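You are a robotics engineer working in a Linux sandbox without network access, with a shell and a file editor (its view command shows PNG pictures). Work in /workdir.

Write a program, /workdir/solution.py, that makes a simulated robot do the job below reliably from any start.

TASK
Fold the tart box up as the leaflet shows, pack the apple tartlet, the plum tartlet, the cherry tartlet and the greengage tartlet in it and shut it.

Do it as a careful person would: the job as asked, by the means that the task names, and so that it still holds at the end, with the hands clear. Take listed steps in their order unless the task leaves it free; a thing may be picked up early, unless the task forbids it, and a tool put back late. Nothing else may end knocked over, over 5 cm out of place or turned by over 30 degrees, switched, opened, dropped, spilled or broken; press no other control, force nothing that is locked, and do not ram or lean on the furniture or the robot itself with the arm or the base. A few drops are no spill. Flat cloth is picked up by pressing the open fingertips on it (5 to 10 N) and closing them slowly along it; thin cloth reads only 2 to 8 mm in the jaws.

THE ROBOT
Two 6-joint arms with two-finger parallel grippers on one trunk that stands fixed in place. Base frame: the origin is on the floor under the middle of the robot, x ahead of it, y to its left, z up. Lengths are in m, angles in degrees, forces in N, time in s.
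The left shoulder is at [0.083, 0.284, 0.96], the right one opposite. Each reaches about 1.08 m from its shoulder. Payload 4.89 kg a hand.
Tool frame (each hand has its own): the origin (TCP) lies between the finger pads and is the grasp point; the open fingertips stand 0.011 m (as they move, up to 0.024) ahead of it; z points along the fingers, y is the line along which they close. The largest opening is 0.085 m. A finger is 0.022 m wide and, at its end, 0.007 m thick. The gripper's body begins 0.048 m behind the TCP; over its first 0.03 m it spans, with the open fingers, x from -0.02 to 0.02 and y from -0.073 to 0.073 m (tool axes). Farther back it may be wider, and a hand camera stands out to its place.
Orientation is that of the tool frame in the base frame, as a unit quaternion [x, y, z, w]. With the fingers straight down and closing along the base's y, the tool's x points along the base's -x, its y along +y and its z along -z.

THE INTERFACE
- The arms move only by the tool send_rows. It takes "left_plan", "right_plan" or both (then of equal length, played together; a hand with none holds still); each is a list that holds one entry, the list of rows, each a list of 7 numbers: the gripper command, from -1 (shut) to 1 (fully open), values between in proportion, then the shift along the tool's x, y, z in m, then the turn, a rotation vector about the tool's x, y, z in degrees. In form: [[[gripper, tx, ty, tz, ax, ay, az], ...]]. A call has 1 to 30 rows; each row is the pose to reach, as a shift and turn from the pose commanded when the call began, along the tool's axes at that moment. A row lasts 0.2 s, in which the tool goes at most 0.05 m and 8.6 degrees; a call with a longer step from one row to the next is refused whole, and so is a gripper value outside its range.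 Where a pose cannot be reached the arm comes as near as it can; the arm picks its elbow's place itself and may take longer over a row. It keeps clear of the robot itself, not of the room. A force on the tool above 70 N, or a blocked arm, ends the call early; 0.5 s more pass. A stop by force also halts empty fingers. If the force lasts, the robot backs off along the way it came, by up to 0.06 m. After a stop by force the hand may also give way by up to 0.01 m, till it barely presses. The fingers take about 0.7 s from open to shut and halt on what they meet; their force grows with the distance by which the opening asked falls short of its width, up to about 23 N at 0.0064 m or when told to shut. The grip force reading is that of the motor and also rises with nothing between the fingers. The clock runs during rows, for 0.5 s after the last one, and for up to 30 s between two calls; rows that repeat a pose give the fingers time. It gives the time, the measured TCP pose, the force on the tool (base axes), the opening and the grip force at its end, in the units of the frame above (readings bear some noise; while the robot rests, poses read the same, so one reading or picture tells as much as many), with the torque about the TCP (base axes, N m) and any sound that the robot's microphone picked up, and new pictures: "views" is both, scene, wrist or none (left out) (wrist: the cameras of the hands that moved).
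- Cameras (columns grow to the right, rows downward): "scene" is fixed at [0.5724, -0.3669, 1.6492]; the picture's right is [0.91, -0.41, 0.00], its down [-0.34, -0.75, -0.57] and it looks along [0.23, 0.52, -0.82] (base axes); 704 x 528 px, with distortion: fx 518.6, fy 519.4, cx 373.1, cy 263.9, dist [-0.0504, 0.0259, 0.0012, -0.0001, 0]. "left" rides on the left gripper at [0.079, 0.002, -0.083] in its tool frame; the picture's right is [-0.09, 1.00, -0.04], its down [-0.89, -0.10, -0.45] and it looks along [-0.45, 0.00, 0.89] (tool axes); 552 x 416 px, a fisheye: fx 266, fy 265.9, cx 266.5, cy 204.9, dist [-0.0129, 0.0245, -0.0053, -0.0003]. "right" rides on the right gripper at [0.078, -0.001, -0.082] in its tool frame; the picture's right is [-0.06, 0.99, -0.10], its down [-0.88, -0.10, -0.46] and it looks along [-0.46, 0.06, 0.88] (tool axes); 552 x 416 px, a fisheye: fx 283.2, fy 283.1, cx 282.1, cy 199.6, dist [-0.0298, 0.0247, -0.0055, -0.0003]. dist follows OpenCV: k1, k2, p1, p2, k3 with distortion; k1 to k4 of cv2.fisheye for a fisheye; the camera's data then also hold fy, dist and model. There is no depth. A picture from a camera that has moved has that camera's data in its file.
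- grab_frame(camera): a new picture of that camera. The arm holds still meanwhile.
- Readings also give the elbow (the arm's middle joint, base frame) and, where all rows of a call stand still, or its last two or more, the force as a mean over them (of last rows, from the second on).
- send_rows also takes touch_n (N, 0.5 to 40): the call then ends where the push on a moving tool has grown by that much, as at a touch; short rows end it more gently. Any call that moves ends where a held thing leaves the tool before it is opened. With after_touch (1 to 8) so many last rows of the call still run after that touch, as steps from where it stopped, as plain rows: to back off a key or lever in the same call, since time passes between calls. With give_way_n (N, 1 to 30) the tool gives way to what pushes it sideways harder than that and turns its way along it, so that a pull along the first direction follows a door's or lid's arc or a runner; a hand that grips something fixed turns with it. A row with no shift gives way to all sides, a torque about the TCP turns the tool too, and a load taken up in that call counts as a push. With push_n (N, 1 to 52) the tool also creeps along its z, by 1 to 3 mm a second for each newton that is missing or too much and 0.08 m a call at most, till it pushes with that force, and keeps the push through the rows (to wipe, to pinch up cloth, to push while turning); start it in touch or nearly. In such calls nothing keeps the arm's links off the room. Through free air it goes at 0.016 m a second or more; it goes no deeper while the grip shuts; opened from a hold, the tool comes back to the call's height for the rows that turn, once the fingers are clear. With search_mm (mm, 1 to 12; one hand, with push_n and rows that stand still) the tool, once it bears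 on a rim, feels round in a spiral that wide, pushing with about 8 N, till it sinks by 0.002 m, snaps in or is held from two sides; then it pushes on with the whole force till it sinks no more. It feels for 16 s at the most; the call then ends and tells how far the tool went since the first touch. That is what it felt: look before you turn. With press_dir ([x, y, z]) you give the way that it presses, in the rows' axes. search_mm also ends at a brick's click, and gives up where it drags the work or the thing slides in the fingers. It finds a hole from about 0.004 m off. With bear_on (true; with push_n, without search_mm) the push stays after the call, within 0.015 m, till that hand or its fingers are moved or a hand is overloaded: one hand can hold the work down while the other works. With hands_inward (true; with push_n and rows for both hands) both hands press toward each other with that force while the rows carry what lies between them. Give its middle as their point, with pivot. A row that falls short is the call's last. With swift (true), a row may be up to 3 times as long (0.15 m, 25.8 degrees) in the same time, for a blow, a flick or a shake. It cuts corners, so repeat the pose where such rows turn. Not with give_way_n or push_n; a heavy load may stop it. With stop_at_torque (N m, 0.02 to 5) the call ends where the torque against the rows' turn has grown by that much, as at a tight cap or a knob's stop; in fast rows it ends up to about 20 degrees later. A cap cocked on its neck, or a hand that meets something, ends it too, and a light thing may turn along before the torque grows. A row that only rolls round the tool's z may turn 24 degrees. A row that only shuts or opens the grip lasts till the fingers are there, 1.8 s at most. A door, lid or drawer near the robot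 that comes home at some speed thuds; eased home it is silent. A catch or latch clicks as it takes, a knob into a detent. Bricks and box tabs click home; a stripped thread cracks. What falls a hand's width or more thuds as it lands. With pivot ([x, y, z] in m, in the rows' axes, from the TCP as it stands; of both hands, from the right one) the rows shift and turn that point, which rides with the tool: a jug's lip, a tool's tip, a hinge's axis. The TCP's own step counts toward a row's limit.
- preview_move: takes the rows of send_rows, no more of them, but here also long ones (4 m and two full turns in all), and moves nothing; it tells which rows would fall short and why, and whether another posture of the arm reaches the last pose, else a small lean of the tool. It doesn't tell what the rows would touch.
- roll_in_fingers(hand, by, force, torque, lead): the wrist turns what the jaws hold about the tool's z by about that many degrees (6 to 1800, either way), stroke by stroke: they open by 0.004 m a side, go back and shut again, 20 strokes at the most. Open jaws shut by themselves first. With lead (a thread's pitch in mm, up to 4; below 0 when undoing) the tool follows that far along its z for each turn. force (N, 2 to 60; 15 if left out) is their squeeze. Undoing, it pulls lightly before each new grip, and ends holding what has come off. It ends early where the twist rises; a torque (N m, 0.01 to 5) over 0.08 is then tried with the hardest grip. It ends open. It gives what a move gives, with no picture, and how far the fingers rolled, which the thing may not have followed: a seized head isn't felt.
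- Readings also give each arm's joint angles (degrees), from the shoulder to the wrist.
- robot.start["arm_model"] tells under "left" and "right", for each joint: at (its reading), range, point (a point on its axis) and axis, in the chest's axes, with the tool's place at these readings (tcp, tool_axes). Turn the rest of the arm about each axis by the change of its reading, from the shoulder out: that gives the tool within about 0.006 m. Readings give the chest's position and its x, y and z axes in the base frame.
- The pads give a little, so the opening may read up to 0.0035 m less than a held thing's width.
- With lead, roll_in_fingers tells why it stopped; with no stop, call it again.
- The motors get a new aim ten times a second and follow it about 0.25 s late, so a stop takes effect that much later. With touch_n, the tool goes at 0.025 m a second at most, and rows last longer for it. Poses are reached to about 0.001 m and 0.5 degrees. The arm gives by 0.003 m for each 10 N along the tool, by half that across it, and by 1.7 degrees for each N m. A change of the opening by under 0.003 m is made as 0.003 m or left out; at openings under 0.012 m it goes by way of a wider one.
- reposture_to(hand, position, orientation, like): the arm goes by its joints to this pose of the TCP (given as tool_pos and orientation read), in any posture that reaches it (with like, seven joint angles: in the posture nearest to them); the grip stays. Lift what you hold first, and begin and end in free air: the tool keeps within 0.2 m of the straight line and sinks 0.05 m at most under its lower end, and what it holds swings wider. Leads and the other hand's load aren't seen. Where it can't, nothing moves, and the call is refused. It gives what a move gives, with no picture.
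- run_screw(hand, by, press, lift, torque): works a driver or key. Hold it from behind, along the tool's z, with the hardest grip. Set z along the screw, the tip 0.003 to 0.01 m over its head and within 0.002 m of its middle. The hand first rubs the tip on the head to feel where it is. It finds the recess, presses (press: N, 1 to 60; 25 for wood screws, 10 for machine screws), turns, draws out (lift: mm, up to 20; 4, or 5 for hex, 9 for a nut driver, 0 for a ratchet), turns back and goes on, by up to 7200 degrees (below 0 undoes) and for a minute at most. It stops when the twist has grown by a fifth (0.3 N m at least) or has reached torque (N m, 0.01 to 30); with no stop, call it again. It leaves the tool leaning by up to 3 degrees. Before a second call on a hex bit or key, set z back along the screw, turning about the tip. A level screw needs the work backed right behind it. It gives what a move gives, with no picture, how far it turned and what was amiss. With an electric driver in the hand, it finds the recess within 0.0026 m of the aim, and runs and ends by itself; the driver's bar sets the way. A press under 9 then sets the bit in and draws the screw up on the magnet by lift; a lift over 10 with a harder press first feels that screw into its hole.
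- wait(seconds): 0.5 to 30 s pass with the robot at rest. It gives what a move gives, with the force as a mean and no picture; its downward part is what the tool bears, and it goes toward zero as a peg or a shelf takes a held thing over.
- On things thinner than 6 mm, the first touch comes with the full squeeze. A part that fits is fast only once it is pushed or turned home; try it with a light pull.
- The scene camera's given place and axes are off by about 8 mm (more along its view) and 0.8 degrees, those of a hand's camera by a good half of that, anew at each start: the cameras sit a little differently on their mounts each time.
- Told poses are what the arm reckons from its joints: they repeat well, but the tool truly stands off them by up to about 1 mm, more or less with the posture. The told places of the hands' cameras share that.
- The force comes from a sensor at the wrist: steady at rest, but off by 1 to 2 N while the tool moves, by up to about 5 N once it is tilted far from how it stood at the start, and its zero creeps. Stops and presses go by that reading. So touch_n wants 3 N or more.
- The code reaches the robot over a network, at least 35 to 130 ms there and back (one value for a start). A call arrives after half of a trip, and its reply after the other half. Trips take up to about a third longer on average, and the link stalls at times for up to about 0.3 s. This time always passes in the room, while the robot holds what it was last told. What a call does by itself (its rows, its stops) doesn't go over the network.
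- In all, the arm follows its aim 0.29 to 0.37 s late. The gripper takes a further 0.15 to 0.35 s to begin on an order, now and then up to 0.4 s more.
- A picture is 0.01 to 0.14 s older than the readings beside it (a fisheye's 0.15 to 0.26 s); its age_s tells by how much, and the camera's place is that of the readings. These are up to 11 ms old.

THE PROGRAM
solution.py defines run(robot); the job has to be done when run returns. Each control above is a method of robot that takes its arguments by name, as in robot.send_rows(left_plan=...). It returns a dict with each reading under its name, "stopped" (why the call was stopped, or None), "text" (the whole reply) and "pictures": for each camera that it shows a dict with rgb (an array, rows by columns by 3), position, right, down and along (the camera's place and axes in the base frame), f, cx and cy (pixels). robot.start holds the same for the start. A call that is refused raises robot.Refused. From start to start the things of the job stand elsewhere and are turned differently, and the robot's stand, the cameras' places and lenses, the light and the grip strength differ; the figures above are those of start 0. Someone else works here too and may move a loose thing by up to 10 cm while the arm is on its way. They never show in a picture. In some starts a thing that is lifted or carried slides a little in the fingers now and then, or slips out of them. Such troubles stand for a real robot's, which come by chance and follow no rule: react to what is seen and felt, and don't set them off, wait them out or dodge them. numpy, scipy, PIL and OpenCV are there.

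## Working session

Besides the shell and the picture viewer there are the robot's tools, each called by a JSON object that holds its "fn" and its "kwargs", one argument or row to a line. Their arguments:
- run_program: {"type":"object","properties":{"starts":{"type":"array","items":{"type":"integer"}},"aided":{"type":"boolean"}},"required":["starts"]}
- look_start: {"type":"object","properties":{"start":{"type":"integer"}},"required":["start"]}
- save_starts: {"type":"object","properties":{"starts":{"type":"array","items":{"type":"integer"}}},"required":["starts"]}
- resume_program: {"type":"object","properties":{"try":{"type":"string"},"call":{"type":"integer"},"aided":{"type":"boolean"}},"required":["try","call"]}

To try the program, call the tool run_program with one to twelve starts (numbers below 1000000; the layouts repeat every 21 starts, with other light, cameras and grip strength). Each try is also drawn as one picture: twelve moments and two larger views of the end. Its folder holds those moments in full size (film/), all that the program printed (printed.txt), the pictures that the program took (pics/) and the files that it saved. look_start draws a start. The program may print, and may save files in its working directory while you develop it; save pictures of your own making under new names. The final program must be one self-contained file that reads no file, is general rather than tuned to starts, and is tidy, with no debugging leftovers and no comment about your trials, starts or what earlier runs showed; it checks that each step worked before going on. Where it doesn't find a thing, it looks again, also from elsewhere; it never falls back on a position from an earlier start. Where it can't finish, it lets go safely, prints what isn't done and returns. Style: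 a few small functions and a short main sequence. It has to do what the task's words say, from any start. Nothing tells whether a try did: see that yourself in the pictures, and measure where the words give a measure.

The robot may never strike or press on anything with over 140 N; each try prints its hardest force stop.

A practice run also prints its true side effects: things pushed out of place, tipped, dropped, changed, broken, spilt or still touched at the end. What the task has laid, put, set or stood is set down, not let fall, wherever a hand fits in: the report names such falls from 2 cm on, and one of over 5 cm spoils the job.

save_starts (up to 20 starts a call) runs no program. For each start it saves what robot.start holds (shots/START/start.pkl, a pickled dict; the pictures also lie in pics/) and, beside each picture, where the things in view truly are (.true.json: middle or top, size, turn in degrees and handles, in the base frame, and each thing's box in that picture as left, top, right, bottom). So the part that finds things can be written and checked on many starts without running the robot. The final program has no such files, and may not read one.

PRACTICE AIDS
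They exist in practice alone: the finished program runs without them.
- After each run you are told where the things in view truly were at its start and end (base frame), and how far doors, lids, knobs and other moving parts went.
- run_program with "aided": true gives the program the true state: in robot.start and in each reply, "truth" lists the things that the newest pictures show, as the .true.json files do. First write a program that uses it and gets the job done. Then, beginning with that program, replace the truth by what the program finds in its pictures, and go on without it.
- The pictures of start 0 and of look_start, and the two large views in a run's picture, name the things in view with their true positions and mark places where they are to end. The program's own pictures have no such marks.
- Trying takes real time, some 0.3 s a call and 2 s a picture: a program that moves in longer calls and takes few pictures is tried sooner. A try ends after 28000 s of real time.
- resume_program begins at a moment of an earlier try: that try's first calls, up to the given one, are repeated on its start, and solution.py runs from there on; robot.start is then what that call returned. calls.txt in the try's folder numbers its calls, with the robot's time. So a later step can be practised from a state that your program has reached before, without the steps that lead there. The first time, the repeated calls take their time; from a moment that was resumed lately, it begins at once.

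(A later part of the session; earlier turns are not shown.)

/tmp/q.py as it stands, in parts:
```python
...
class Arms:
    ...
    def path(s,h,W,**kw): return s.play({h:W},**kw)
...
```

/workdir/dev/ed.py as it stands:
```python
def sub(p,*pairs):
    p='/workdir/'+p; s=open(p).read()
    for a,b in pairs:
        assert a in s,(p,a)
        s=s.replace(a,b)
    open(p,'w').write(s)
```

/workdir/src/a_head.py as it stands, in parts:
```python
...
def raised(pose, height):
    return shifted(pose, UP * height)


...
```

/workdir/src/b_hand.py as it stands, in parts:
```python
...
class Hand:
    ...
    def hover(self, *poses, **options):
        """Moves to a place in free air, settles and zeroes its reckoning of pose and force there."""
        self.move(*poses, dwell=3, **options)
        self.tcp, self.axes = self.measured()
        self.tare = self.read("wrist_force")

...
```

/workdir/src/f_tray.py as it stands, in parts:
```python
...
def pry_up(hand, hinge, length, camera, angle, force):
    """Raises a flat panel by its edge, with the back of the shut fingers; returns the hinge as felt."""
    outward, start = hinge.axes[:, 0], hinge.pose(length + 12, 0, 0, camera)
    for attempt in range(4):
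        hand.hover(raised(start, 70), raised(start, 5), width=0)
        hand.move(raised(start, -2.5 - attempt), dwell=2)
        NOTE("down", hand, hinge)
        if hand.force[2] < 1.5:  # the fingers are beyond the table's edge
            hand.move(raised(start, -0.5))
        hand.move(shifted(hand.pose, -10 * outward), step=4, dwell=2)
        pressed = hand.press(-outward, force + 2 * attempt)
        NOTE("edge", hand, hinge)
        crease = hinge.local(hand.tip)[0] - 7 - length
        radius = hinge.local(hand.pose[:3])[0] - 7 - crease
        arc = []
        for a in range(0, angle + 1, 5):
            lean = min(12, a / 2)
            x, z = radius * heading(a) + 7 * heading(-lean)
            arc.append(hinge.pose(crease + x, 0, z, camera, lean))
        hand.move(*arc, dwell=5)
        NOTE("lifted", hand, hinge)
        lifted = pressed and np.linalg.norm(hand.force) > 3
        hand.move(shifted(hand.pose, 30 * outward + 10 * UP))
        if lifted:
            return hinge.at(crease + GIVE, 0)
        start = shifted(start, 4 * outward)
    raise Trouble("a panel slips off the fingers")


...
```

```bash
cd /workdir && cat src/h_pack.py src/i_main.py; cat dev/build.py dev/final.py dev/sum.sh dev/out.sh dev/last.py dev/prytest.py
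```

```text
# ---------------------------------------------------------------- the tartlets

RADIUS, HEIGHT = 29, 20
JAWS_OPEN, JAWS_LOOSE = 70, 62
SLOTS = np.array([(x, y, CARD + HEIGHT) for x in (-31, 31) for y in (34, -28)])


def around(centre, span):
    return grid((-span, span), (-span, span), 0, 1) + centre


def off_box(box, points):
    return (np.abs(box.local(points)[..., :2] - [0, 100]) > [98, 200]).any(-1)


def standing(board, view, top):
    """Moves a top along the line of sight, to the height that goes with what the tartlet stands on."""
    on_board = (np.abs(board.local(top)[:2]) < BOARD[0, :, :2].max(0) + 12).all()
    sight = top - view.camera()[0]
    return top + sight * (board.origin[2] + on_board * BOARD_TOP + HEIGHT - top[2]) / sight[2]


def loose_tartlets(bench, count):
    """Looks for the tartlets outside the tray: over the board, and then round about."""
    hand, box, tops = bench.right, bench.box, []
    for spot in (bench.board.origin, (bench.board.origin + box.origin) / 2, box.world([120, -60, 0])):
        view = hand.look(hand.viewpoint(np.r_[spot, 180, 0, 0], 320))
        if spot is bench.board.origin:
            bench.board = find_board([view], box.origin[2], spot, lambda cells: off_box(box, cells))
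        for top in find_tartlets(view, around(spot + 30 * UP, 210)):
            top = standing(bench.board, view, top)
            if off_box(box, top) and all(np.linalg.norm(top - other) > 40 for other in tops):
                tops.append(top)
        if len(tops) >= count:
            break
    return tops[:count]


def choose_grip(bench, top, others, leans, width):
    """The grip on a tartlet's rim that is in reach and keeps clear of the others and of the tray's walls.

    The hand leans only about the line on which the jaws close, away from its camera."""
    camera, lean = (values.ravel() for values in np.meshgrid(np.arange(0, 360, 3), leans))
    away = -heading(camera).T
    poses = np.c_[top[:2] - 7 * sin(lean)[:, None] * away, top[2] - 6 - 7 * cos(lean), camera, lean[:, None] * away]
    bearing, spare_reach = bench.right.posture(poses)

    def clearance(spots, height, half_breadth, half_span):
        spots = (spots[:, None] - poses[:, :2] @ [1, 1j]) / (away @ [1, 1j]) - height * sin(lean) / cos(lean)
        return np.maximum(np.abs(spots.real) - half_breadth, np.abs(spots.imag) - half_span).min(0, initial=99)

    rims = np.add.outer(np.reshape(others, (-1, 3)) @ [1, 1j, 0], RADIUS * 1j ** np.arange(0, 4, 0.1)).ravel()
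    margins = np.array([2 * clearance(rims, 6, (11 + 6 * sin(lean)) / cos(lean), width / 2 + 7),
                        2 * clearance(bench.box.world(WALLS[0]) @ [1, 1j, 0], 43, 14, width / 2 + 24),
                        4 * spare_reach, 2 * (178 - np.abs((camera - bearing) % 360 - 180))])
    best = (shortfall(margins) + lean + np.abs(camera - 180) / 200).argmin()
    NOTE("grip", poses[best], margins[:, best])
    return poses[best]


def squeeze(hand):
    """Closes the jaws bit by bit till they hold lightly; returns whether they found anything."""
    for width in range(min(hand.width - 3, 61), 39, -3):
        hand.move(width=width, dwell=4)
        NOTE("squeeze", width, hand.read("gripper_force"))
        if hand.read("gripper_force") > 1.15:
            return True
    return False


def holds(hand):
    """Whether the tartlet is still in the jaws; a grip that has slackened is made good."""
    return hand.read("gripper_force") > 0.6 or squeeze(hand)


def release(hand, width):
    hand.move(width=width, dwell=3)
    hand.move(shifted(hand.pose, -25 * hand.axes[:, 2]), step=8)
    hand.move(raised(hand.pose, 70))


def take(bench, top, others):
    """Grips a tartlet after a last look at it; returns the hand's lean, or None if it holds nothing."""
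    hand = bench.right
    grip = choose_grip(bench, top, others, range(12, 47, 2) if off_box(bench.box, top) else [12], JAWS_OPEN)
    seen = find_tartlets(hand.look(raised(grip, 80), raised(grip, 36), width=JAWS_OPEN), around(top, 50))
    if seen and np.linalg.norm(seen[0] - top) < 10:
        grip = shifted(grip, seen[0] - top)
        hand.move(raised(grip, 20), step=10)
        if hand.move(grip, step=2.5, touch_n=4) and squeeze(hand):
            return np.linalg.norm(grip[4:])
    release(hand, JAWS_OPEN)
    return None


def carry(bench, grip, others):
    """Carries the tartlet to above this grip, no higher than the walls and tartlets on the way require."""
    hand = bench.right
    track = np.linspace(hand.feasible(hand.pose), hand.feasible(grip), 25)
    things = np.vstack([bench.box.world(WALLS[0]), *others])
    near = np.linalg.norm(track[:, None, :2] - things[:, :2], axis=-1) < 68
    track[:, 2] = (near * things[:, 2]).max(1, initial=bench.box.origin[2] + BOARD_TOP) + 20
    track[:, 4:] = -np.linalg.norm(grip[4:]) * heading(track[:, 3]).T
    hand.move(*track, step=20)


def put(bench, lean, top, others):
    """Sets the tartlet down with its top here, unless it slips out on the way."""
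    hand = bench.right
    grip = choose_grip(bench, top, others, [lean], JAWS_LOOSE)
    hand.move(raised(hand.pose, 8), step=4, dwell=2)
    if holds(hand):
        carry(bench, grip, others)
    NOTE("carried", hand, bench.box, "right")
    if holds(hand):
        hand.move(raised(grip, min(26, hand.pose[2] - grip[2])), step=12)
        hand.move(raised(grip, -0.5), step=2.5, touch_n=4)
        NOTE("set", hand, bench.box)
    release(hand, JAWS_LOOSE)


def nearer_spot(bench, others):
    """The free spot on the board that is nearest to the right arm."""
    spots = bench.board.world(grid((-50, 51), (-70, 71), BOARD_TOP + HEIGHT, 5)).reshape(-1, 3)
    crowding = sum(np.maximum(80 - np.linalg.norm(spots - other, axis=1), 0) for other in others)
    return spots[(np.linalg.norm(spots - bench.right.shoulder, axis=1) + 5 * crowding).argmin()]


def pack(bench):
    """Sets the tartlets in the tray's corners; one that is too far off is first brought nearer."""
    for _ in range(16):
        view = find_tray(bench)
        slots = bench.box.world(SLOTS)
        inside = find_tartlets(view, bench.box.world(grid((-74, 75), (-70, 76), CARD + HEIGHT, 1)), least=2.2)
        astray = [top for top in inside if np.linalg.norm(slots - top, axis=1).min() > 7]
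        if len(inside) == len(slots) and not astray:
            return
        loose = [] if astray else loose_tartlets(bench, len(slots) - len(inside))
        if not astray + loose:
            raise Trouble("a tartlet is not to be seen")
        top = min(astray + loose, key=lambda top: np.linalg.norm(top - bench.right.shoulder))
        others = [other for other in inside + loose if other is not top]
        lean = take(bench, top, others)
        if lean:
            slot = max(slots, key=lambda slot: min([50] + [np.linalg.norm(slot - other) for other in others]))
            put(bench, lean, slot if lean < 19 else nearer_spot(bench, others), others)
    raise Trouble("the tartlets could not all be set in the box")


# ---------------------------------------------------------------- the job

def let_go(hand):
    """Sets down a tartlet if the hand holds one, opens the jaws and draws back."""
    try:
        hand.tcp, hand.axes = hand.measured()
        if hand.width > 39 and hand.read("gripper_force") > 0.5:
            hand.move(raised(hand.pose, -70), step=2.5, touch_n=3)
        release(hand, min(hand.width + 20, 85))
    except (Trouble, hand.link.robot.Refused) as trouble:
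        print(f"The {hand.side} hand could not draw back: {trouble}")


STEPS = [(survey, "find the blank"),
         (lay_out, "lay it within reach"),
         (fold_sides, "fold up the sides"),
         (fold_ears, "fold in the ears"),
         (raise_front, "raise the front wall"),
         (roll_inner_wall, "roll in the inner wall"),
         (raise_back, "raise the back wall"),
         (fold_lid_panels, "fold the lid's wings and flap"),
         (pack, "pack the tartlets"),
         (shut_lid, "shut the lid")]


def run(robot):
    bench = Bench(robot)
    for index, (step, _) in enumerate(STEPS):
        try:
            step(bench)
        except (Trouble, robot.Refused) as trouble:
            let_go(bench.right)
            let_go(bench.left)
            print(f"Stopped: {trouble}. Not done: {', '.join(name for _, name in STEPS[index:])}.")
            return
    print("The box is folded, packed and shut.")
"""build.py first last [run]  -> development solution.py"""
import sys,glob,pickle,zlib,base64
ALL='survey lay_out fold_sides fold_ears raise_front roll_inner_wall raise_back fold_lid_panels pack shut_lid'.split()
run=ALL[ALL.index(sys.argv[1]):ALL.index(sys.argv[2])+1]; state='';n=0
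if len(sys.argv)>3:
    d=glob.glob(f'/workdir/runs/{sys.argv[3]}')[0]; raw=open(f'{d}/state_{run[0]}.pkl','rb').read(); n=pickle.loads(raw)['n']
    state=base64.b64encode(zlib.compress(raw)).decode(); print('resume',d.split('/')[-1],n)
s=''.join(open(f).read() for f in sorted(glob.glob('/workdir/src/*.py')))
open('/workdir/solution.py','w').write(s+f'RUN={run}\nSTATE="{state}"\nN0={n}\n'+open('/workdir/dev/debug.py').read())
compile(open('/workdir/solution.py').read(),'s','exec')
import glob,re
s=''.join(open(f).read() for f in sorted(glob.glob('/workdir/src/*.py')))
s=''.join(l for l in s.splitlines(True) if not l.strip().startswith('NOTE('))
s=re.sub(r'\n+(# -{20})',r'\n\n\n\1',s)
compile(s,'s','exec'); open('/workdir/solution.py','w').write(s); print(len(s.splitlines()),'lines; longest',max(map(len,s.splitlines())))
#!/bin/bash
cd /workdir; for d in runs/$1*; do echo "$d pushes $(grep -c ' push ' $d/log.txt) pries $(grep -c ' edge [lr] ' $d/log.txt) grips $(grep -c ' carried ' $d/log.txt) dips $(grep 'ear dip' $d/log.txt | awk '{printf "%.2f ",$6}') shut $(grep 'shut share' $d/log.txt | awk '{printf "%.2f ",$5}')"; grep -E "FAILED|done shut| > " $d/log.txt | grep -v -E "'touch'|click, click'\]|left the tool" | cut -c1-${2:-170} | head -5; done; date
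#!/bin/bash
cd /workdir; for d in $(ls -d runs/* | tail -${1:-1}); do echo $d; cat $(find $d -name log.txt) | cut -c1-400; done; date
import sys,glob,cv2,numpy as np
d=sorted(glob.glob('/workdir/runs/*'))[-1] if len(sys.argv)<3 or sys.argv[2]=='-' else glob.glob('/workdir/runs/'+sys.argv[2]+'*')[0]
f=sorted(glob.glob(d+'/pics/*.png')); f=eval('f['+sys.argv[1]+']') if ':' in sys.argv[1] else [f[int(i)] for i in sys.argv[1].split(',')]
o=[]
for p in f:
    im=cv2.resize(cv2.imread(p),(600,450)); cv2.putText(im,p.split('/')[-1][:-4],(5,20),0,.7,(0,255,255),2); o.append(im)
n=min(3,len(o))
while len(o)%n:o.append(o[0]*0)
cv2.imwrite('/workdir/pics/a.png',np.vstack([np.hstack(o[i:i+n]) for i in range(0,len(o),n)]))

def prytest(b):
    hand=b.left; hinge=b.box.at(79,-10,0); length=51; camera=90; outward=hinge.axes[:,0]
    for lean0,force,stepdeg,rate in TESTS:
        start=hinge.pose(length+12,0,7*sin(lean0),camera,lean0)
        hand.hover(raised(start,30),raised(start,5),width=0)
        hand.move(raised(start,-2.5),dwell=2)
        hand.move(shifted(hand.pose,-8*outward),step=4,dwell=2)
        hand.press(-outward,force); f0=hand.force@hinge.axes; t0=hinge.local(hand.tip)
        crease=t0[0]-7-length; radius=hinge.local(hand.pose[:3])[0]-7-crease
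        arc=[]
        for a in np.arange(0,15.1,stepdeg):
            lean=min(12,lean0+a*rate); x,z=radius*heading(a)+7*heading(-lean)
            arc.append(hinge.pose(crease+x,0,z+14*sin(lean0),camera,lean))
        hand.move(*arc,dwell=4)
        LOG((lean0,force,stepdeg,rate),t0,f0,'->',hand.force@hinge.axes,'OK' if np.linalg.norm(hand.force)>3 else 'slip')
        hand.move(shifted(hand.pose,20*outward+20*UP))
        hand.move(hinge.pose(38,0,35,camera)); hand.move(hinge.pose(38,0,2,camera),step=8,dwell=5); hand.move(hinge.pose(38,0,30,camera))
        hinge=hinge.at(min(crease+5,0),0)
```

```bash
cd /workdir && cat dev/debug.py; cat runs/060*/log.txt | cut -c1-200; for r in 052_start3 059; do echo $r; grep -E " (down|edge|lifted) " runs/$r*/log.txt | cut -c1-150; done
```

```text
# ======== development harness
import pickle,sys,traceback,time
np.set_printoptions(precision=1,suppress=True,linewidth=200)
_LOG=open('log.txt','w'); _S={'n':N0,'views':[],'T':{}}
def LOG(*a): print(f"#{_S['n']} {_S['link'].reply['t']:.0f}s",*a,file=_LOG,flush=True)
def _truth(reply):
    t=reply.get('truth',[]); t=t['things'] if isinstance(t,dict) else t
    return {x['name'].replace('tart box ',''):x for x in t}
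def _angles(N): return ' '.join(''.join(w[0] for w in k.split()).upper()+'='+str(round(v['now'])) for k,v in sorted(N.items()) if 'now' in v and abs(v['now'])>1.5)
def _truebox(N):
    b=N.get('tart box')
    if not b: return
    P=[];Q=[]
    for n,q in {'right side':(79,0),'left side':(-79,0),'back wall':(0,84),'front wall':(0,-84),'lid':(0,135),'lid flap':(0,293),'inner wall':(0,-142),'wall top':(0,-135),'left lid wing':(-74.6,214.4),'right lid wing':(74.6,214.4)}.items():
        if n in N and abs(N[n]['pivot'][2]-b['centre'][2])<.0015: P.append(N[n]['pivot'][:2]);Q.append(q)
    if len(P)<2: return Frame(*np.array(b['centre'])*1000-[0,0,1.5],b['yaw'])
    P=np.array(P+[b['centre'][:2]])@[1000,1000j];Q=np.array(Q+[(0,0)])@[1,1j]
    r=np.sum((P-P.mean())*np.conj(Q-Q.mean())); r/=abs(r); o=P.mean()-r*Q.mean()
    return Frame(o.real,o.imag,b['centre'][2]*1000-1.5,np.angle(r,deg=True))
def _state(N,box):
    t=_truebox(N)
    return (f"true {box.local(t.origin)} {(t.yaw-box.yaw+180)%360-180:.1f} tilt {N['tart box']['tilt']} " if t and box else '')+_angles(N)
_call=Link.call
def call(s,control,**a):
    r=_call(s,control,**a); _S['n']+=1
    x=[l[:150] for l in r['text'].split('\n') if not l.startswith(('t:','left_','right_','chest','left joints','right joints','taken')) and 'as was asked' not in l]
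    if r.get('stopped') and 'as was asked' in r['stopped']: x.append('touch')
    if x: LOG('   >',x)
    return r
Link.call=call
def NOTE(tag,h,box,see=False):
    x=''
    if tag=='round':
        C=[(np.array(t['centre'])*1000+[0,0,t['size'][2]*500]-box,n[:2],t.get('tilt')) for n,t in _truth(_S['link'].reply).items() if 'tartlet' in n]
        return LOG(' round',round(float(h),1),_S['bench'].box.local(box) if _S['bench'].box else box,*(min(C,key=lambda c:np.linalg.norm(c[0])) if C else ''))
    if not isinstance(h,Hand): return LOG(tag,h,box)
    if tag=='carried':
        x=f"grip {h.read('gripper_force')} "
        if AIDED: x+=str(min([(np.array(t['centre'])*1000-h.tip,n[:2],t.get('tilt')) for n,t in _truth(h.link.call('grab_frame',camera=see)).items() if 'tartlet' in n]+[(np.full(3,999),)],key=lambda c:np.linalg.norm(c[0])))
    elif see and AIDED: x=_state(_truth(h.link.call('grab_frame',camera='scene' if see is True else see)),_S['bench'].box)
    LOG(tag,h.side[0],'cmd',box.local(h.pose[:3]),'meas',box.local(h.tip),'F',h.force@box.axes,'w',h.read('opening')*1000,x)
_view=View.__init__
def view(s,h):
    _view(s,h); b=_S['bench'].box; r=dict(h.link.reply); r['pictures']={h.side:s.picture}
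    _S['views'].append((h.side,r,h.mount.copy(),b and (*b.origin,b.yaw),_S.get('step')))
View.__init__=view
_fit=fit
def fit(*a,**k):
    r=_fit(*a,**k); _S['share']=r[1]
    if k.get('calibrate'): LOG('calib',round(r[1],2),_S['bench'].left.mount,_S['bench'].right.mount)
    return r
_locate=Bench.locate
def locate(s,*a,**k):
    old=s.box; v=_locate(s,*a,**k)
    LOG('locate',s.box.origin,round(s.box.yaw,1),'moved',old.local(s.box.origin)[:2],round((s.box.yaw-old.yaw+180)%360-180,1),'share',round(_S['share'],2),_state(_truth(s.link.reply),s.box)); return v
Bench.locate=locate
_push=push
def push(b,h,m,i,w,O,T):
    b=_S['bench']; LOG('push',h.side,m,np.round(O[-1]),round(np.angle(T[-1],deg=True)),'risk',push_risks(b,np.array([m]),np.array([i]),O[None],T[None])[0],'margins now',folding_margins(b,place_of(b.box))[:,0]); _push(b,h,m,i,w,O,T)
def run(robot):
    global AIDED
    AIDED='truth' in robot.start
    b=Bench(robot); _S.update(link=b.link,bench=b)
    if STATE:
        import base64,zlib
        d=pickle.loads(zlib.decompress(base64.b64decode(STATE)))
        b.box,b.board=Frame(*d['box']),Frame(*d['board']); b.room=Room.__new__(Room); b.room.edge=Frame(*d['edge'])
        b.room.cells=grid((200,1300),(-600,800),b.box.origin[2],5); b.room.clearances=d['clear'].astype(float)*3
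        for h in(b.left,b.right): h.mount,h.tare,h.tcp,h.axes,h.width=d[h.side]
    try:
        for name in RUN:
            _S['step']=name
            if b.room:
                f=lambda q:(*q.origin,q.yaw)
                d=dict(n=_S['n'],box=f(b.box),board=f(b.board),edge=f(b.room.edge),clear=np.clip(b.room.clearances/3,-100,100).round().astype(np.int8))
                for h in(b.left,b.right): d[h.side]=(h.mount,h.tare,h.tcp,h.axes,h.width)
                pickle.dump(d,open(f'state_{name}.pkl','wb'))
            globals()[name](b)
            if name=='survey': LOG('edge',b.room.edge.origin,b.room.edge.yaw,'board',b.board.origin,round(b.board.yaw))
            LOG('== done',name,_state(_truth(b.link.call('grab_frame',camera='scene')),b.box) if AIDED else '')
    except Exception as e:
        LOG('FAILED',name,repr(e),'' if isinstance(e,Trouble) else traceback.format_exc())
        for c in('scene','left','right'): LOG(_state(_truth(b.link.call('grab_frame',camera=c)),b.box))
    pickle.dump(_S['views'],open('views.pkl','wb'))

def peek(b):
    h=b.right; x,y,z=b.board.origin
    b.left.move(raised(b.left.pose,150))
    h.look(h.viewpoint(np.array([x,y,z+20,180,0,0.]),290))
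    for n,t in _truth(b.link.reply).items():
        if 'tartlet' in n: h.look(h.viewpoint(np.r_[np.array(t['centre'])*1000,180,0,0.],180),width=75)
    h.move(ASIDE,width=0)
#47 139s (0, 17, 5, 0.5) [53.   1.3  0.2] [16.5  0.4  2.2] -> [14.4  1.7 -1.9] OK
#57 155s (0, 11, 5, 0.5) [53.1 -0.1  0.3] [ 9.8 -0.2  2.3] -> [-0.2  1.2 -1.4] slip
#67 171s (0, 14, 5, 0.5) [52.7 -0.7  0.3] [12.3 -0.8  1.9] -> [ 0.6 -0.2 -1.3] slip
#77 188s (0, 14, 1.5, 0.5) [53.   0.6  0.2] [13.5 -1.2  2. ] -> [12.3  0.8 -1.6] OK
#87 203s (0, 14, 15, 0.4) [52.2  0.2  0.3] [14.2 -0.7  0.4] -> [ 0.6  0.6 -1.2] slip
#97 219s (4, 14, 5, 0.5) [53.3  0.6  0.4] [13.5 -1.6  1.2] -> [ 0.   0.2 -1. ] slip
#107 235s (4, 10, 5, 0.5) [53.6  0.4  0.2] [ 9.1 -2.2  1.7] -> [ 0.6 -0.3 -0.5] slip
#122 257s (7, 14, 5, 0.5) [25.8 -0.1  3. ] [ 3.2 -0.2  8.7] -> [-0.8  0.7 -1.2] slip
#137 281s (0, 14, 2.5, 1.5) [27.   0.4  2.9] [ 3.3 -0.3  8.3] -> [ 0.1  1.  -1.6] slip
#152 304s (0, 14, 5, 0) [28.4 -1.1  2.9] [3.1 0.7 9.6] -> [ 0.4  0.1 -0.8] slip
#167 326s (4, 17, 5, 0.5) [22.2 -0.5  3. ] [ 2.5 -0.7  8.8] -> [-0.8 -0.2 -0.1] slip
#178 345s (0, 17, 1.5, 0.5) [50.   0.4  3.1] [15.1 -1.4  9.7] -> [ 0.2 -0.2 -0.8] slip
#189 362s (0, 17, 2.5, 1.5) [54.1  0.9  3.2] [15.4 -1.2 11.2] -> [ 0.7  1.1 -1. ] slip
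#199 378s (0, 17, 5, 0.5) [53.7  0.5  3. ] [15.1 -1.2  9. ] -> [ 0.2 -0.4 -1. ] slip
#211 397s (0, 21, 5, 0.5) [49.9  0.8  3.1] [20.3 -1.5  7.7] -> [ 0.7  0.7 -1. ] slip
#221 413s (0, 17, 5, 0.5) [56.4 -0.1  2.9] [15.2  0.   9.5] -> [ 0.6  0.8 -0.4] slip
#226 419s == done prytest true [-3.1  0.9  0.1] 1.0 tilt 0 
052_start3
#9 33s edge [583.9 185.7 741.4] 3.5 board [ 704.7 -288.6  741.4] 14
#42 131s down l cmd [63.   0.  -2.5] meas [63.6 -0.2  0.2] F [0.7 0.1 4.4] w 0.0 
#46 137s edge l cmd [45.9  0.  -2.5] meas [52.7  0.5  0.2] F [16.3  0.4  2. ] w 0.0 
#47 141s lifted l cmd [26.9 -0.  34.8] meas [27.2 -0.4 34.1] F [-0.1  1.2 -0.9] w 0.0 
#50 146s down l cmd [67.   0.  -3.5] meas [67.6  0.2 -0. ] F [-1.8 -0.1  8.5] w 0.0 
#54 151s edge l cmd [44.4  0.  -3.5] meas [51.8  0.6  0. ] F [17.9 -0.4  3.7] w 0.0 
#55 156s lifted l cmd [25.6  0.  34.2] meas [26.1  0.2 33.8] F [-0.1  0.9 -0.8] w 0.0 
#58 160s down l cmd [71.   0.  -4.5] meas [71.5 -0.5  0.3] F [-0.6  1.1  9.2] w 0.0 
#64 169s edge l cmd [42.8  0.  -4.5] meas [50.2 -0.1  0.3] F [20.8 -1.   4.2] w 0.0 
#65 173s lifted l cmd [24.1 -0.  34.3] meas [29.8  0.3 39.3] F [12.3  0.8  8.6] w 0.0 
#72 193s down l cmd [63.   0.  -2.5] meas [62.7  0.  -2.6] F [-0.   0.5  1.1] w 0.0 
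#75 197s edge l cmd [51.  -0.  -0.5] meas [56.5 -0.8 -0.5] F [15.3 -1.3  1.4] w 0.0 
#76 201s lifted l cmd [31.4 -0.  35.8] meas [31.1  0.2 35.6] F [1.  0.8 0.4] w 0.0 
#79 206s down l cmd [67.   0.  -3.5] meas [66.7  0.7 -2.8] F [-0.6 -0.4  0.1] w 0.0 
#83 212s edge l cmd [49.8  0.  -0.5] meas [54.9  0.2 -0.4] F [17.4 -0.7  2.2] w 0.0 
#84 216s lifted l cmd [30.   0.  36.2] meas [29.6  0.2 36. ] F [ 0.3  0.8 -0.3] w 0.0 
#87 220s down l cmd [71.   0.  -4.5] meas [71.   0.1 -4.4] F [-0.3  0.   0.3] w 0.0 
#91 226s edge l cmd [52.5  0.  -0.5] meas [60.3 -0.3 -1.7] F [21.4 -3.4  2.3] w 0.0 
#92 230s lifted l cmd [33.9 -0.  34. ] meas [36.6 -0.3 35.4] F [ 7.6 -0.7  3.5] w 0.0 
#128 334s down r cmd [60.5  0.  -2.5] meas [60.6  0.6  1.4] F [ 0.8 -3.5  9.1] w 0.0 
#130 338s edge r cmd [48.9  0.  -2.5] meas [52.5  1.3  1.4] F [10.4 -0.4  8.2] w 0.0 
#131 342s lifted r cmd [19.2  0.  40.8] meas [22.4  1.3 46. ] F [ 8.4 -2.4 11.2] w 0.0 
059
#27 75s down l cmd [63.   0.  -2.5] meas [63.2 -0.9  0.3] F [-0.7 -1.7  6.2] w 0.0 
#29 78s edge l cmd [49.   0.  -2.5] meas [55.3  0.   0.4] F [16.6 -2.6  3.6] w 0.0 
#30 82s lifted l cmd [29.8 -0.  35.2] meas [34.4 -0.1 40.2] F [10.4 -1.9  7.6] w 0.0 
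#37 102s down l cmd [63.   0.  -2.5] meas [62.6 -0.2 -2.8] F [ 0.1  0.3 -0.1] w 0.0 
#41 107s edge l cmd [49.   0.  -0.5] meas [55.2 -0.2 -0.8] F [16.5  0.4  3.3] w 0.0 
#42 111s lifted l cmd [29.7  0.  35.2] meas [33.4 -0.4 39.5] F [14.5 -1.  12.7] w 0.0 
#106 243s down r cmd [60.5  0.  -2.5] meas [60.8  0.1 -0.5] F [ 0.2 -1.2  5.6] w 0.0 
#108 246s edge r cmd [49.1  0.  -2.5] meas [53.4  0.7  0. ] F [12.  -1.9  6.4] w 0.0 
#109 251s lifted r cmd [19.9 -0.  40.1] meas [21.6  0.8 45. ] F [ 7.7 -2.6 10.7] w 0.0 
```

```bash
cd /workdir && dev/sum.sh 052 120; ls runs | tail -12
```

```text
runs/052_start1 pushes 2 pries 6 grips 4 dips 0.41 0.57 0.38 0.46  shut 1.00 
#320 753s == done shut_lid true [ 0.1 -1.5 -0.4] 0.0 tilt 0 BW=87 FW=89 IW=92 LBE=89 LFE=90 LLW=89 LS=90 L=91 LF=88 RBE=
runs/052_start11 pushes 5 pries 3 grips 0 dips 0.23 0.29 0.30 0.34  shut 
#128 383s    > ['stops so far: 1, the hardest at 75 N', 'stopped in row 5 (left hand): the force on the tool passed its 
#128 383s FAILED roll_inner_wall Trouble('the left hand was stopped in row 5 (left hand): the force on the tool passed i
runs/052_start15 pushes 1 pries 6 grips 4 dips 0.46 0.62 0.39 0.46  shut 1.00 
#320 770s == done shut_lid true [-0.2 -2.  -0.4] 0.1 tilt 0 BW=87 FW=90 IW=86 LBE=89 LFE=90 LLW=89 LS=90 L=91 LF=88 RBE=
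runs/052_start16 pushes 2 pries 6 grips 6 dips 0.30 0.46 0.41 0.47  shut 1.00 
#362 875s == done shut_lid true [ 0.1 -2.3 -0.3] 0.3 tilt 0 BW=87 FW=89 IW=90 LFE=90 LLW=89 LS=90 L=91 LF=88 RBE=89 RLW=
runs/052_start17 pushes 1 pries 3 grips 0 dips 0.24 0.33 0.37 0.44  shut 
#103 268s    > ['stops so far: 1, the hardest at 77 N', 'stopped in row 5 (left hand): the force on the tool passed its 
#103 268s FAILED roll_inner_wall Trouble('the left hand was stopped in row 5 (left hand): the force on the tool passed i
runs/052_start18 pushes 2 pries 6 grips 4 dips 0.49 0.55 0.33 0.34  shut 1.00 
#328 780s == done shut_lid true [ 0.6 -2.   0.3] -0.2 tilt 0 BW=87 FW=90 IW=86 LBE=89 LFE=90 LLW=89 LS=90 L=91 LF=88 RBE
runs/052_start2 pushes 2 pries 6 grips 4 dips 0.35 0.58 0.32 0.39  shut 0.09 
#320 796s FAILED shut_lid Trouble("the lid's wings do not go in") 
runs/052_start20 pushes 1 pries 3 grips 0 dips 0.49 0.39 0.47 0.46  shut 
#102 258s    > ['stops so far: 1, the hardest at 77 N', 'stopped in row 4 (left hand): the force on the tool passed its 
#102 258s FAILED roll_inner_wall Trouble('the left hand was stopped in row 4 (left hand): the force on the tool passed i
runs/052_start3 pushes 3 pries 7 grips 0 dips 0.28 0.23 0.38 0.32  shut 
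#155 389s    > ['stops so far: 1, the hardest at 79 N', 'stopped in row 5 (left hand): the force on the tool passed its 
#155 389s FAILED roll_inner_wall Trouble('the left hand was stopped in row 5 (left hand): the force on the tool passed i
runs/052_start5 pushes 4 pries 6 grips 6 dips 0.40 0.47 0.36 0.40  shut 0.09 
#401 978s FAILED shut_lid Trouble('the box cannot be made out') 
runs/052_start6 pushes 8 pries 4 grips 0 dips 0.35 0.54 0.33 0.38  shut 
#154 408s    > ['stops so far: 1, the hardest at 76 N', 'stopped in row 5 (left hand): the force on the tool passed its 
#154 408s FAILED roll_inner_wall Trouble('the left hand was stopped in row 5 (left hand): the force on the tool passed i
runs/052_start8 pushes 2 pries 6 grips 4 dips 0.33 0.36 0.34 0.37  shut 0.36 1.00 
#335 820s == done shut_lid true [-0.4 -2.  -0.5] 0.3 tilt 0 BW=88 FW=90 IW=86 LFE=90 LLW=88 LS=90 L=94 LF=86 RBE=90 RLW=
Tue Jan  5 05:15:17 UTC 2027
052_start3
052_start5
052_start6
052_start8
053_start2
054_start17
055_start3
056_start3
057_start3
058_start3
059_start17
060_start3
```

```bash
cd /workdir && python - <<'E'
import sys; sys.path.insert(0,'dev')
from ed import sub
sub('src/f_tray.py',("for attempt in range(4):\n        hand.hover(raised(start, 70)","for attempt in range(5):\n        hand.hover(raised(start, 70)"),
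("for a in range(0, angle + 1, 5):\n            lean","for a in [*range(10), *range(10, angle + 1, 5)]:\n            lean"))
E
python dev/build.py survey shut_lid
```

```text
(no output)
```

{"fn": "run_program", "kwargs": {
  "starts": [3,6,11,17,20,4,7,9,10,12,14,19],
  "aided": true
}}

```text
start 3: the program ran to its end; ended at 892 s after 367 calls; force stops 0; side effects: tart box lid is still touched; tart box front is still touched; picture: runs/061_start3/film.png
truly, at the start (base frame, m): tart box middle [0.806, -0.045, 0.743], turned 47.0 degrees; apple tartlet middle [0.753, -0.342, 0.765], turned -92.0 degrees; tart box inside top [0.805, -0.044, 0.745], turned 47.0 degrees; plum tartlet middle [0.718, -0.234, 0.765], turned 122.0 degrees; cherry tartlet middle [0.643, -0.266, 0.765], turned -14.0 degrees; greengage tartlet middle [0.664, -0.351, 0.765], turned 101.0 degrees; tart box left lid wing middle [0.583, 0.036, 0.743], turned to 0.0 degrees (shut 90.0, open 0.0); tart box left back ear middle [0.655, -0.046, 0.743], turned to 0.0 degrees (shut 90.0, open 0.0); tart box lid middle [0.65, 0.102, 0.743], turned to -0.0 degrees (shut 90.0, open 0.0); tart box lid flap middle [0.578, 0.171, 0.743], turned to -0.0 degrees (shut 90.0, open 0.0); pastry board middle [0.705, -0.286, 0.748], turned -166.0 degrees; tart box back wall middle [0.726, 0.031, 0.743], turned to -0.0 degrees (shut 90.0, open 0.0); tart box left side middle [0.734, -0.121, 0.743], turned to -0.0 degrees (shut 90.0, open 0.0); tart box right lid wing middle [0.712, 0.173, 0.743], turned to 0.0 degrees (shut 90.0, open 0.0); tart box right back ear middle [0.798, 0.106, 0.743], turned to 0.0 degrees (shut 90.0, open 0.0); tart box right side middle [0.878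, 0.031, 0.743], turned to -0.0 degrees (shut 90.0, open 0.0)
truly, at the end (base frame, m): tart box middle [0.73, 0.092, 0.743], turned 4.0 degrees; apple tartlet middle [0.765, 0.065, 0.756], turned 49.0 degrees; plum tartlet middle [0.759, 0.129, 0.756], turned -13.0 degrees; cherry tartlet middle [0.696, 0.124, 0.756], turned -57.0 degrees; greengage tartlet middle [0.702, 0.06, 0.756], turned 149.0 degrees; tart box wall top middle [0.736, 0.012, 0.794], turned to 91.3 degrees (shut 90.0, open 0.0); tart box front wall middle [0.736, 0.009, 0.769], turned to 90.4 degrees (shut 90.0, open 0.0); tart box lid middle [0.727, 0.124, 0.854], turned to 40.4 degrees (shut 90.0, open 0.0); tart box left front ear middle [0.686, 0.008, 0.769], turned to 89.9 degrees (shut 90.0, open 0.0); tart box lid flap middle [0.733, 0.053, 0.907], turned to 67.8 degrees (shut 90.0, open 0.0); tart box right lid wing middle [0.805, 0.113, 0.844], turned to 82.3 degrees (shut 90.0, open 0.0); tart box left lid wing middle [0.654, 0.101, 0.844], turned to 89.8 degrees (shut 90.0, open 0.0); tart box right side middle [0.809, 0.098, 0.769], turned to 89.4 degrees (shut 90.0, open 0.0); tart box left side middle [0.651, 0.086, 0.769], turned to 89.6 degrees (shut 90.0, open 0.0); tart box back wall middle [0.723, 0.176, 0.769], turned to 90.5 degrees (shut 90.0, open 0.0); tart box right back ear middle [0.774, 0.176, 0.769], turned to 91.0 degrees (shut 90.0, open 0.0)
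truly, parts that move: tart box left lid wing turns from 90 (shut) to 0 (open) degrees: 0 at the start, 0 to 153 on the way, 89.8 at the end; tart box left back ear turns from 90 (shut) to 0 (open) degrees: 0 at the start, -44.6 to 146.5 on the way, 85 at the end; tart box lid turns from 90 (shut) to 0 (open) degrees: -0 at the start, -0.8 to 40.4 on the way, 40.4 at the end; tart box lid flap turns from 90 (shut) to 0 (open) degrees: -0 at the start, -0 to 117.3 on the way, 67.8 at the end; tart box back wall turns from 90 (shut) to 0 (open) degrees: -0 at the start, -0.1 to 90.5 on the way, 90.5 at the end; tart box left side turns from 90 (shut) to 0 (open) degrees: -0 at the start, -0.3 to 150.8 on the way, 89.6 at the end; tart box right lid wing turns from 90 (shut) to 0 (open) degrees: 0 at the start, 0 to 142.2 on the way, 82.3 at the end; tart box right back ear turns from 90 (shut) to 0 (open) degrees: 0 at the start, -27.8 to 148.1 on the way, 91 at the end

start 6: the program ran to its end; ended at 943 s after 384 calls; force stops 0; side effects: none; picture: runs/061_start6/film.png
truly, at the start (base frame, m): tart box middle [0.814, 0.111, 0.737], turned 0.0 degrees; apple tartlet middle [0.748, -0.185, 0.758], turned 106.0 degrees; tart box inside top [0.814, 0.113, 0.739], turned 0.0 degrees; plum tartlet middle [0.852, -0.193, 0.758], turned -134.0 degrees; cherry tartlet middle [0.84, -0.28, 0.758], turned 82.0 degrees; greengage tartlet middle [0.753, -0.28, 0.758], turned -70.0 degrees; tart box left side middle [0.709, 0.111, 0.737], turned to -0.0 degrees (shut 90.0, open 0.0); tart box left back ear middle [0.71, 0.221, 0.737], turned to 0.0 degrees (shut 90.0, open 0.0); tart box left front ear middle [0.708, 0.001, 0.737], turned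 to -0.0 degrees (shut 90.0, open 0.0); pastry board middle [0.805, -0.246, 0.741], turned 6.0 degrees; tart box left lid wing middle [0.721, 0.329, 0.737], turned to 0.0 degrees (shut 90.0, open 0.0); tart box back wall middle [0.814, 0.221, 0.737], turned to -0.0 degrees (shut 90.0, open 0.0); tart box front wall middle [0.813, 0.001, 0.737], turned to -0.0 degrees (shut 90.0, open 0.0); tart box wall top middle [0.813, -0.028, 0.737], turned to -0.0 degrees (shut 90.0, open 0.0); tart box inner wall middle [0.813, -0.056, 0.737], turned to -0.0 degrees (shut 90.0, open 0.0); tart box lid middle [0.815, 0.325, 0.737], turned to 0.0 degrees (shut 90.0, open 0.0)
truly, at the end (base frame, m): tart box middle [0.84, 0.043, 0.737], turned 0.0 degrees; tart box inside top [0.84, 0.045, 0.739], turned 0.0 degrees; tart box lid middle [0.84, 0.048, 0.785], turned to 92.6 degrees (shut 90.0, open 0.0); tart box wall top middle [0.84, -0.038, 0.788], turned to 88.9 degrees (shut 90.0, open 0.0); tart box inner wall middle [0.84, -0.034, 0.763], turned to 90.3 degrees (shut 90.0, open 0.0); tart box right lid wing middle [0.915, 0.046, 0.765], turned to 88.5 degrees (shut 90.0, open 0.0); tart box lid flap middle [0.84, -0.031, 0.76], turned to 87.5 degrees (shut 90.0, open 0.0); tart box front wall middle [0.84, -0.041, 0.763], turned to 89.4 degrees (shut 90.0, open 0.0); tart box right side middle [0.919, 0.043, 0.763], turned to 89.5 degrees (shut 90.0, open 0.0); tart box left front ear middle [0.79, -0.038, 0.763], turned to 89.6 degrees (shut 90.0, open 0.0); tart box left lid wing middle [0.765, 0.045, 0.765], turned to 88.9 degrees (shut 90.0, open 0.0); tart box left side middle [0.76, 0.043, 0.763], turned to 89.6 degrees (shut 90.0, open 0.0); tart box back wall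 middle [0.839, 0.127, 0.763], turned to 89.8 degrees (shut 90.0, open 0.0); tart box right back ear middle [0.89, 0.124, 0.763], turned to 89.6 degrees (shut 90.0, open 0.0); tart box left back ear middle [0.789, 0.124, 0.763], turned to 89.6 degrees (shut 90.0, open 0.0); pastry board middle [0.805, -0.246, 0.741], turned 6.0 degrees
truly, parts that move: tart box left side turns from 90 (shut) to 0 (open) degrees: -0 at the start, -0 to 149.3 on the way, 89.6 at the end; tart box left back ear turns from 90 (shut) to 0 (open) degrees: 0 at the start, -38.4 to 146.9 on the way, 89.6 at the end; tart box left front ear turns from 90 (shut) to 0 (open) degrees: -0 at the start, -38.5 to 144.3 on the way, 89.6 at the end; tart box left lid wing turns from 90 (shut) to 0 (open) degrees: 0 at the start, 0 to 151.7 on the way, 88.9 at the end; tart box back wall turns from 90 (shut) to 0 (open) degrees: -0 at the start, -0.1 to 90.5 on the way, 89.8 at the end; tart box front wall turns from 90 (shut) to 0 (open) degrees: -0 at the start, -0.1 to 91.3 on the way, 89.4 at the end; tart box wall top turns from 90 (shut) to 0 (open) degrees: -0 at the start, -1.6 to 90.6 on the way, 88.9 at the end; tart box inner wall turns from 90 (shut) to 0 (open) degrees: -0 at the start, -1.8 to 121.6 on the way, 90.3 at the end

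start 11: the program ran to its end; ended at 1192 s after 414 calls; force stops 0; side effects: none; picture: runs/061_start11/film.png
truly, at the start (base frame, m): tart box middle [0.791, 0.231, 0.734], turned 173.0 degrees; apple tartlet middle [0.946, -0.165, 0.755], turned -161.0 degrees; tart box inside top [0.791, 0.229, 0.736], turned 173.0 degrees; plum tartlet middle [1.063, -0.243, 0.755], turned 142.0 degrees; cherry tartlet middle [1.013, -0.141, 0.755], turned -121.0 degrees; greengage tartlet middle [1.0, -0.286, 0.755], turned 115.0 degrees; tart box right side middle [0.687, 0.243, 0.734], turned to -0.0 degrees (shut 90.0, open 0.0); tart box right front ear middle [0.7, 0.352, 0.734], turned to -0.0 degrees (shut 90.0, open 0.0); tart box right back ear middle [0.674, 0.134, 0.734], turned to 0.0 degrees (shut 90.0, open 0.0); tart box front wall middle [0.804, 0.34, 0.734], turned to -0.0 degrees (shut 90.0, open 0.0); tart box wall top middle [0.807, 0.368, 0.734], turned to -0.0 degrees (shut 90.0, open 0.0); tart box inner wall middle [0.811, 0.397, 0.734], turned to 0.0 degrees (shut 90.0, open 0.0); tart box back wall middle [0.778, 0.122, 0.734], turned to -0.0 degrees (shut 90.0, open 0.0); tart box right lid wing middle [0.672, 0.026, 0.734], turned to 0.0 degrees (shut 90.0, open 0.0); tart box left side middle [0.895, 0.218, 0.734], turned to -0.0 degrees (shut 90.0, open 0.0); tart box left front ear middle [0.908, 0.327, 0.734], turned to -0.0 degrees (shut 90.0, open 0.0)
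truly, at the end (base frame, m): tart box middle [0.726, 0.011, 0.734], turned 1.0 degrees; tart box inside top [0.726, 0.013, 0.736], turned 1.0 degrees; greengage tartlet middle [0.697, -0.018, 0.745], turned -68.0 degrees; tart box lid middle [0.726, 0.018, 0.782], turned to 94.7 degrees (shut 90.0, open 0.0); tart box wall top middle [0.728, -0.07, 0.785], turned to 92.5 degrees (shut 90.0, open 0.0); tart box inner wall middle [0.728, -0.066, 0.76], turned to 86.7 degrees (shut 90.0, open 0.0); tart box right lid wing middle [0.801, 0.017, 0.762], turned to 88.5 degrees (shut 90.0, open 0.0); tart box lid flap middle [0.728, -0.061, 0.757], turned to 85.0 degrees (shut 90.0, open 0.0); tart box front wall middle [0.728, -0.073, 0.76], turned to 89.5 degrees (shut 90.0, open 0.0); tart box right side middle [0.805, 0.013, 0.76], turned to 89.7 degrees (shut 90.0, open 0.0); tart box left front ear middle [0.678, -0.071, 0.76], turned to 89.6 degrees (shut 90.0, open 0.0); tart box left lid wing middle [0.651, 0.014, 0.762], turned to 89.1 degrees (shut 90.0, open 0.0); tart box left side middle [0.647, 0.01, 0.76], turned to 89.7 degrees (shut 90.0, open 0.0); tart box right back ear middle [0.775, 0.093, 0.76], turned to 89.5 degrees (shut 90.0, open 0.0); tart box back wall middle [0.725, 0.096, 0.76], turned to 87.7 degrees (shut 90.0, open 0.0); tart box left back ear middle [0.674, 0.091, 0.76], turned to 89.5 degrees (shut 90.0, open 0.0)
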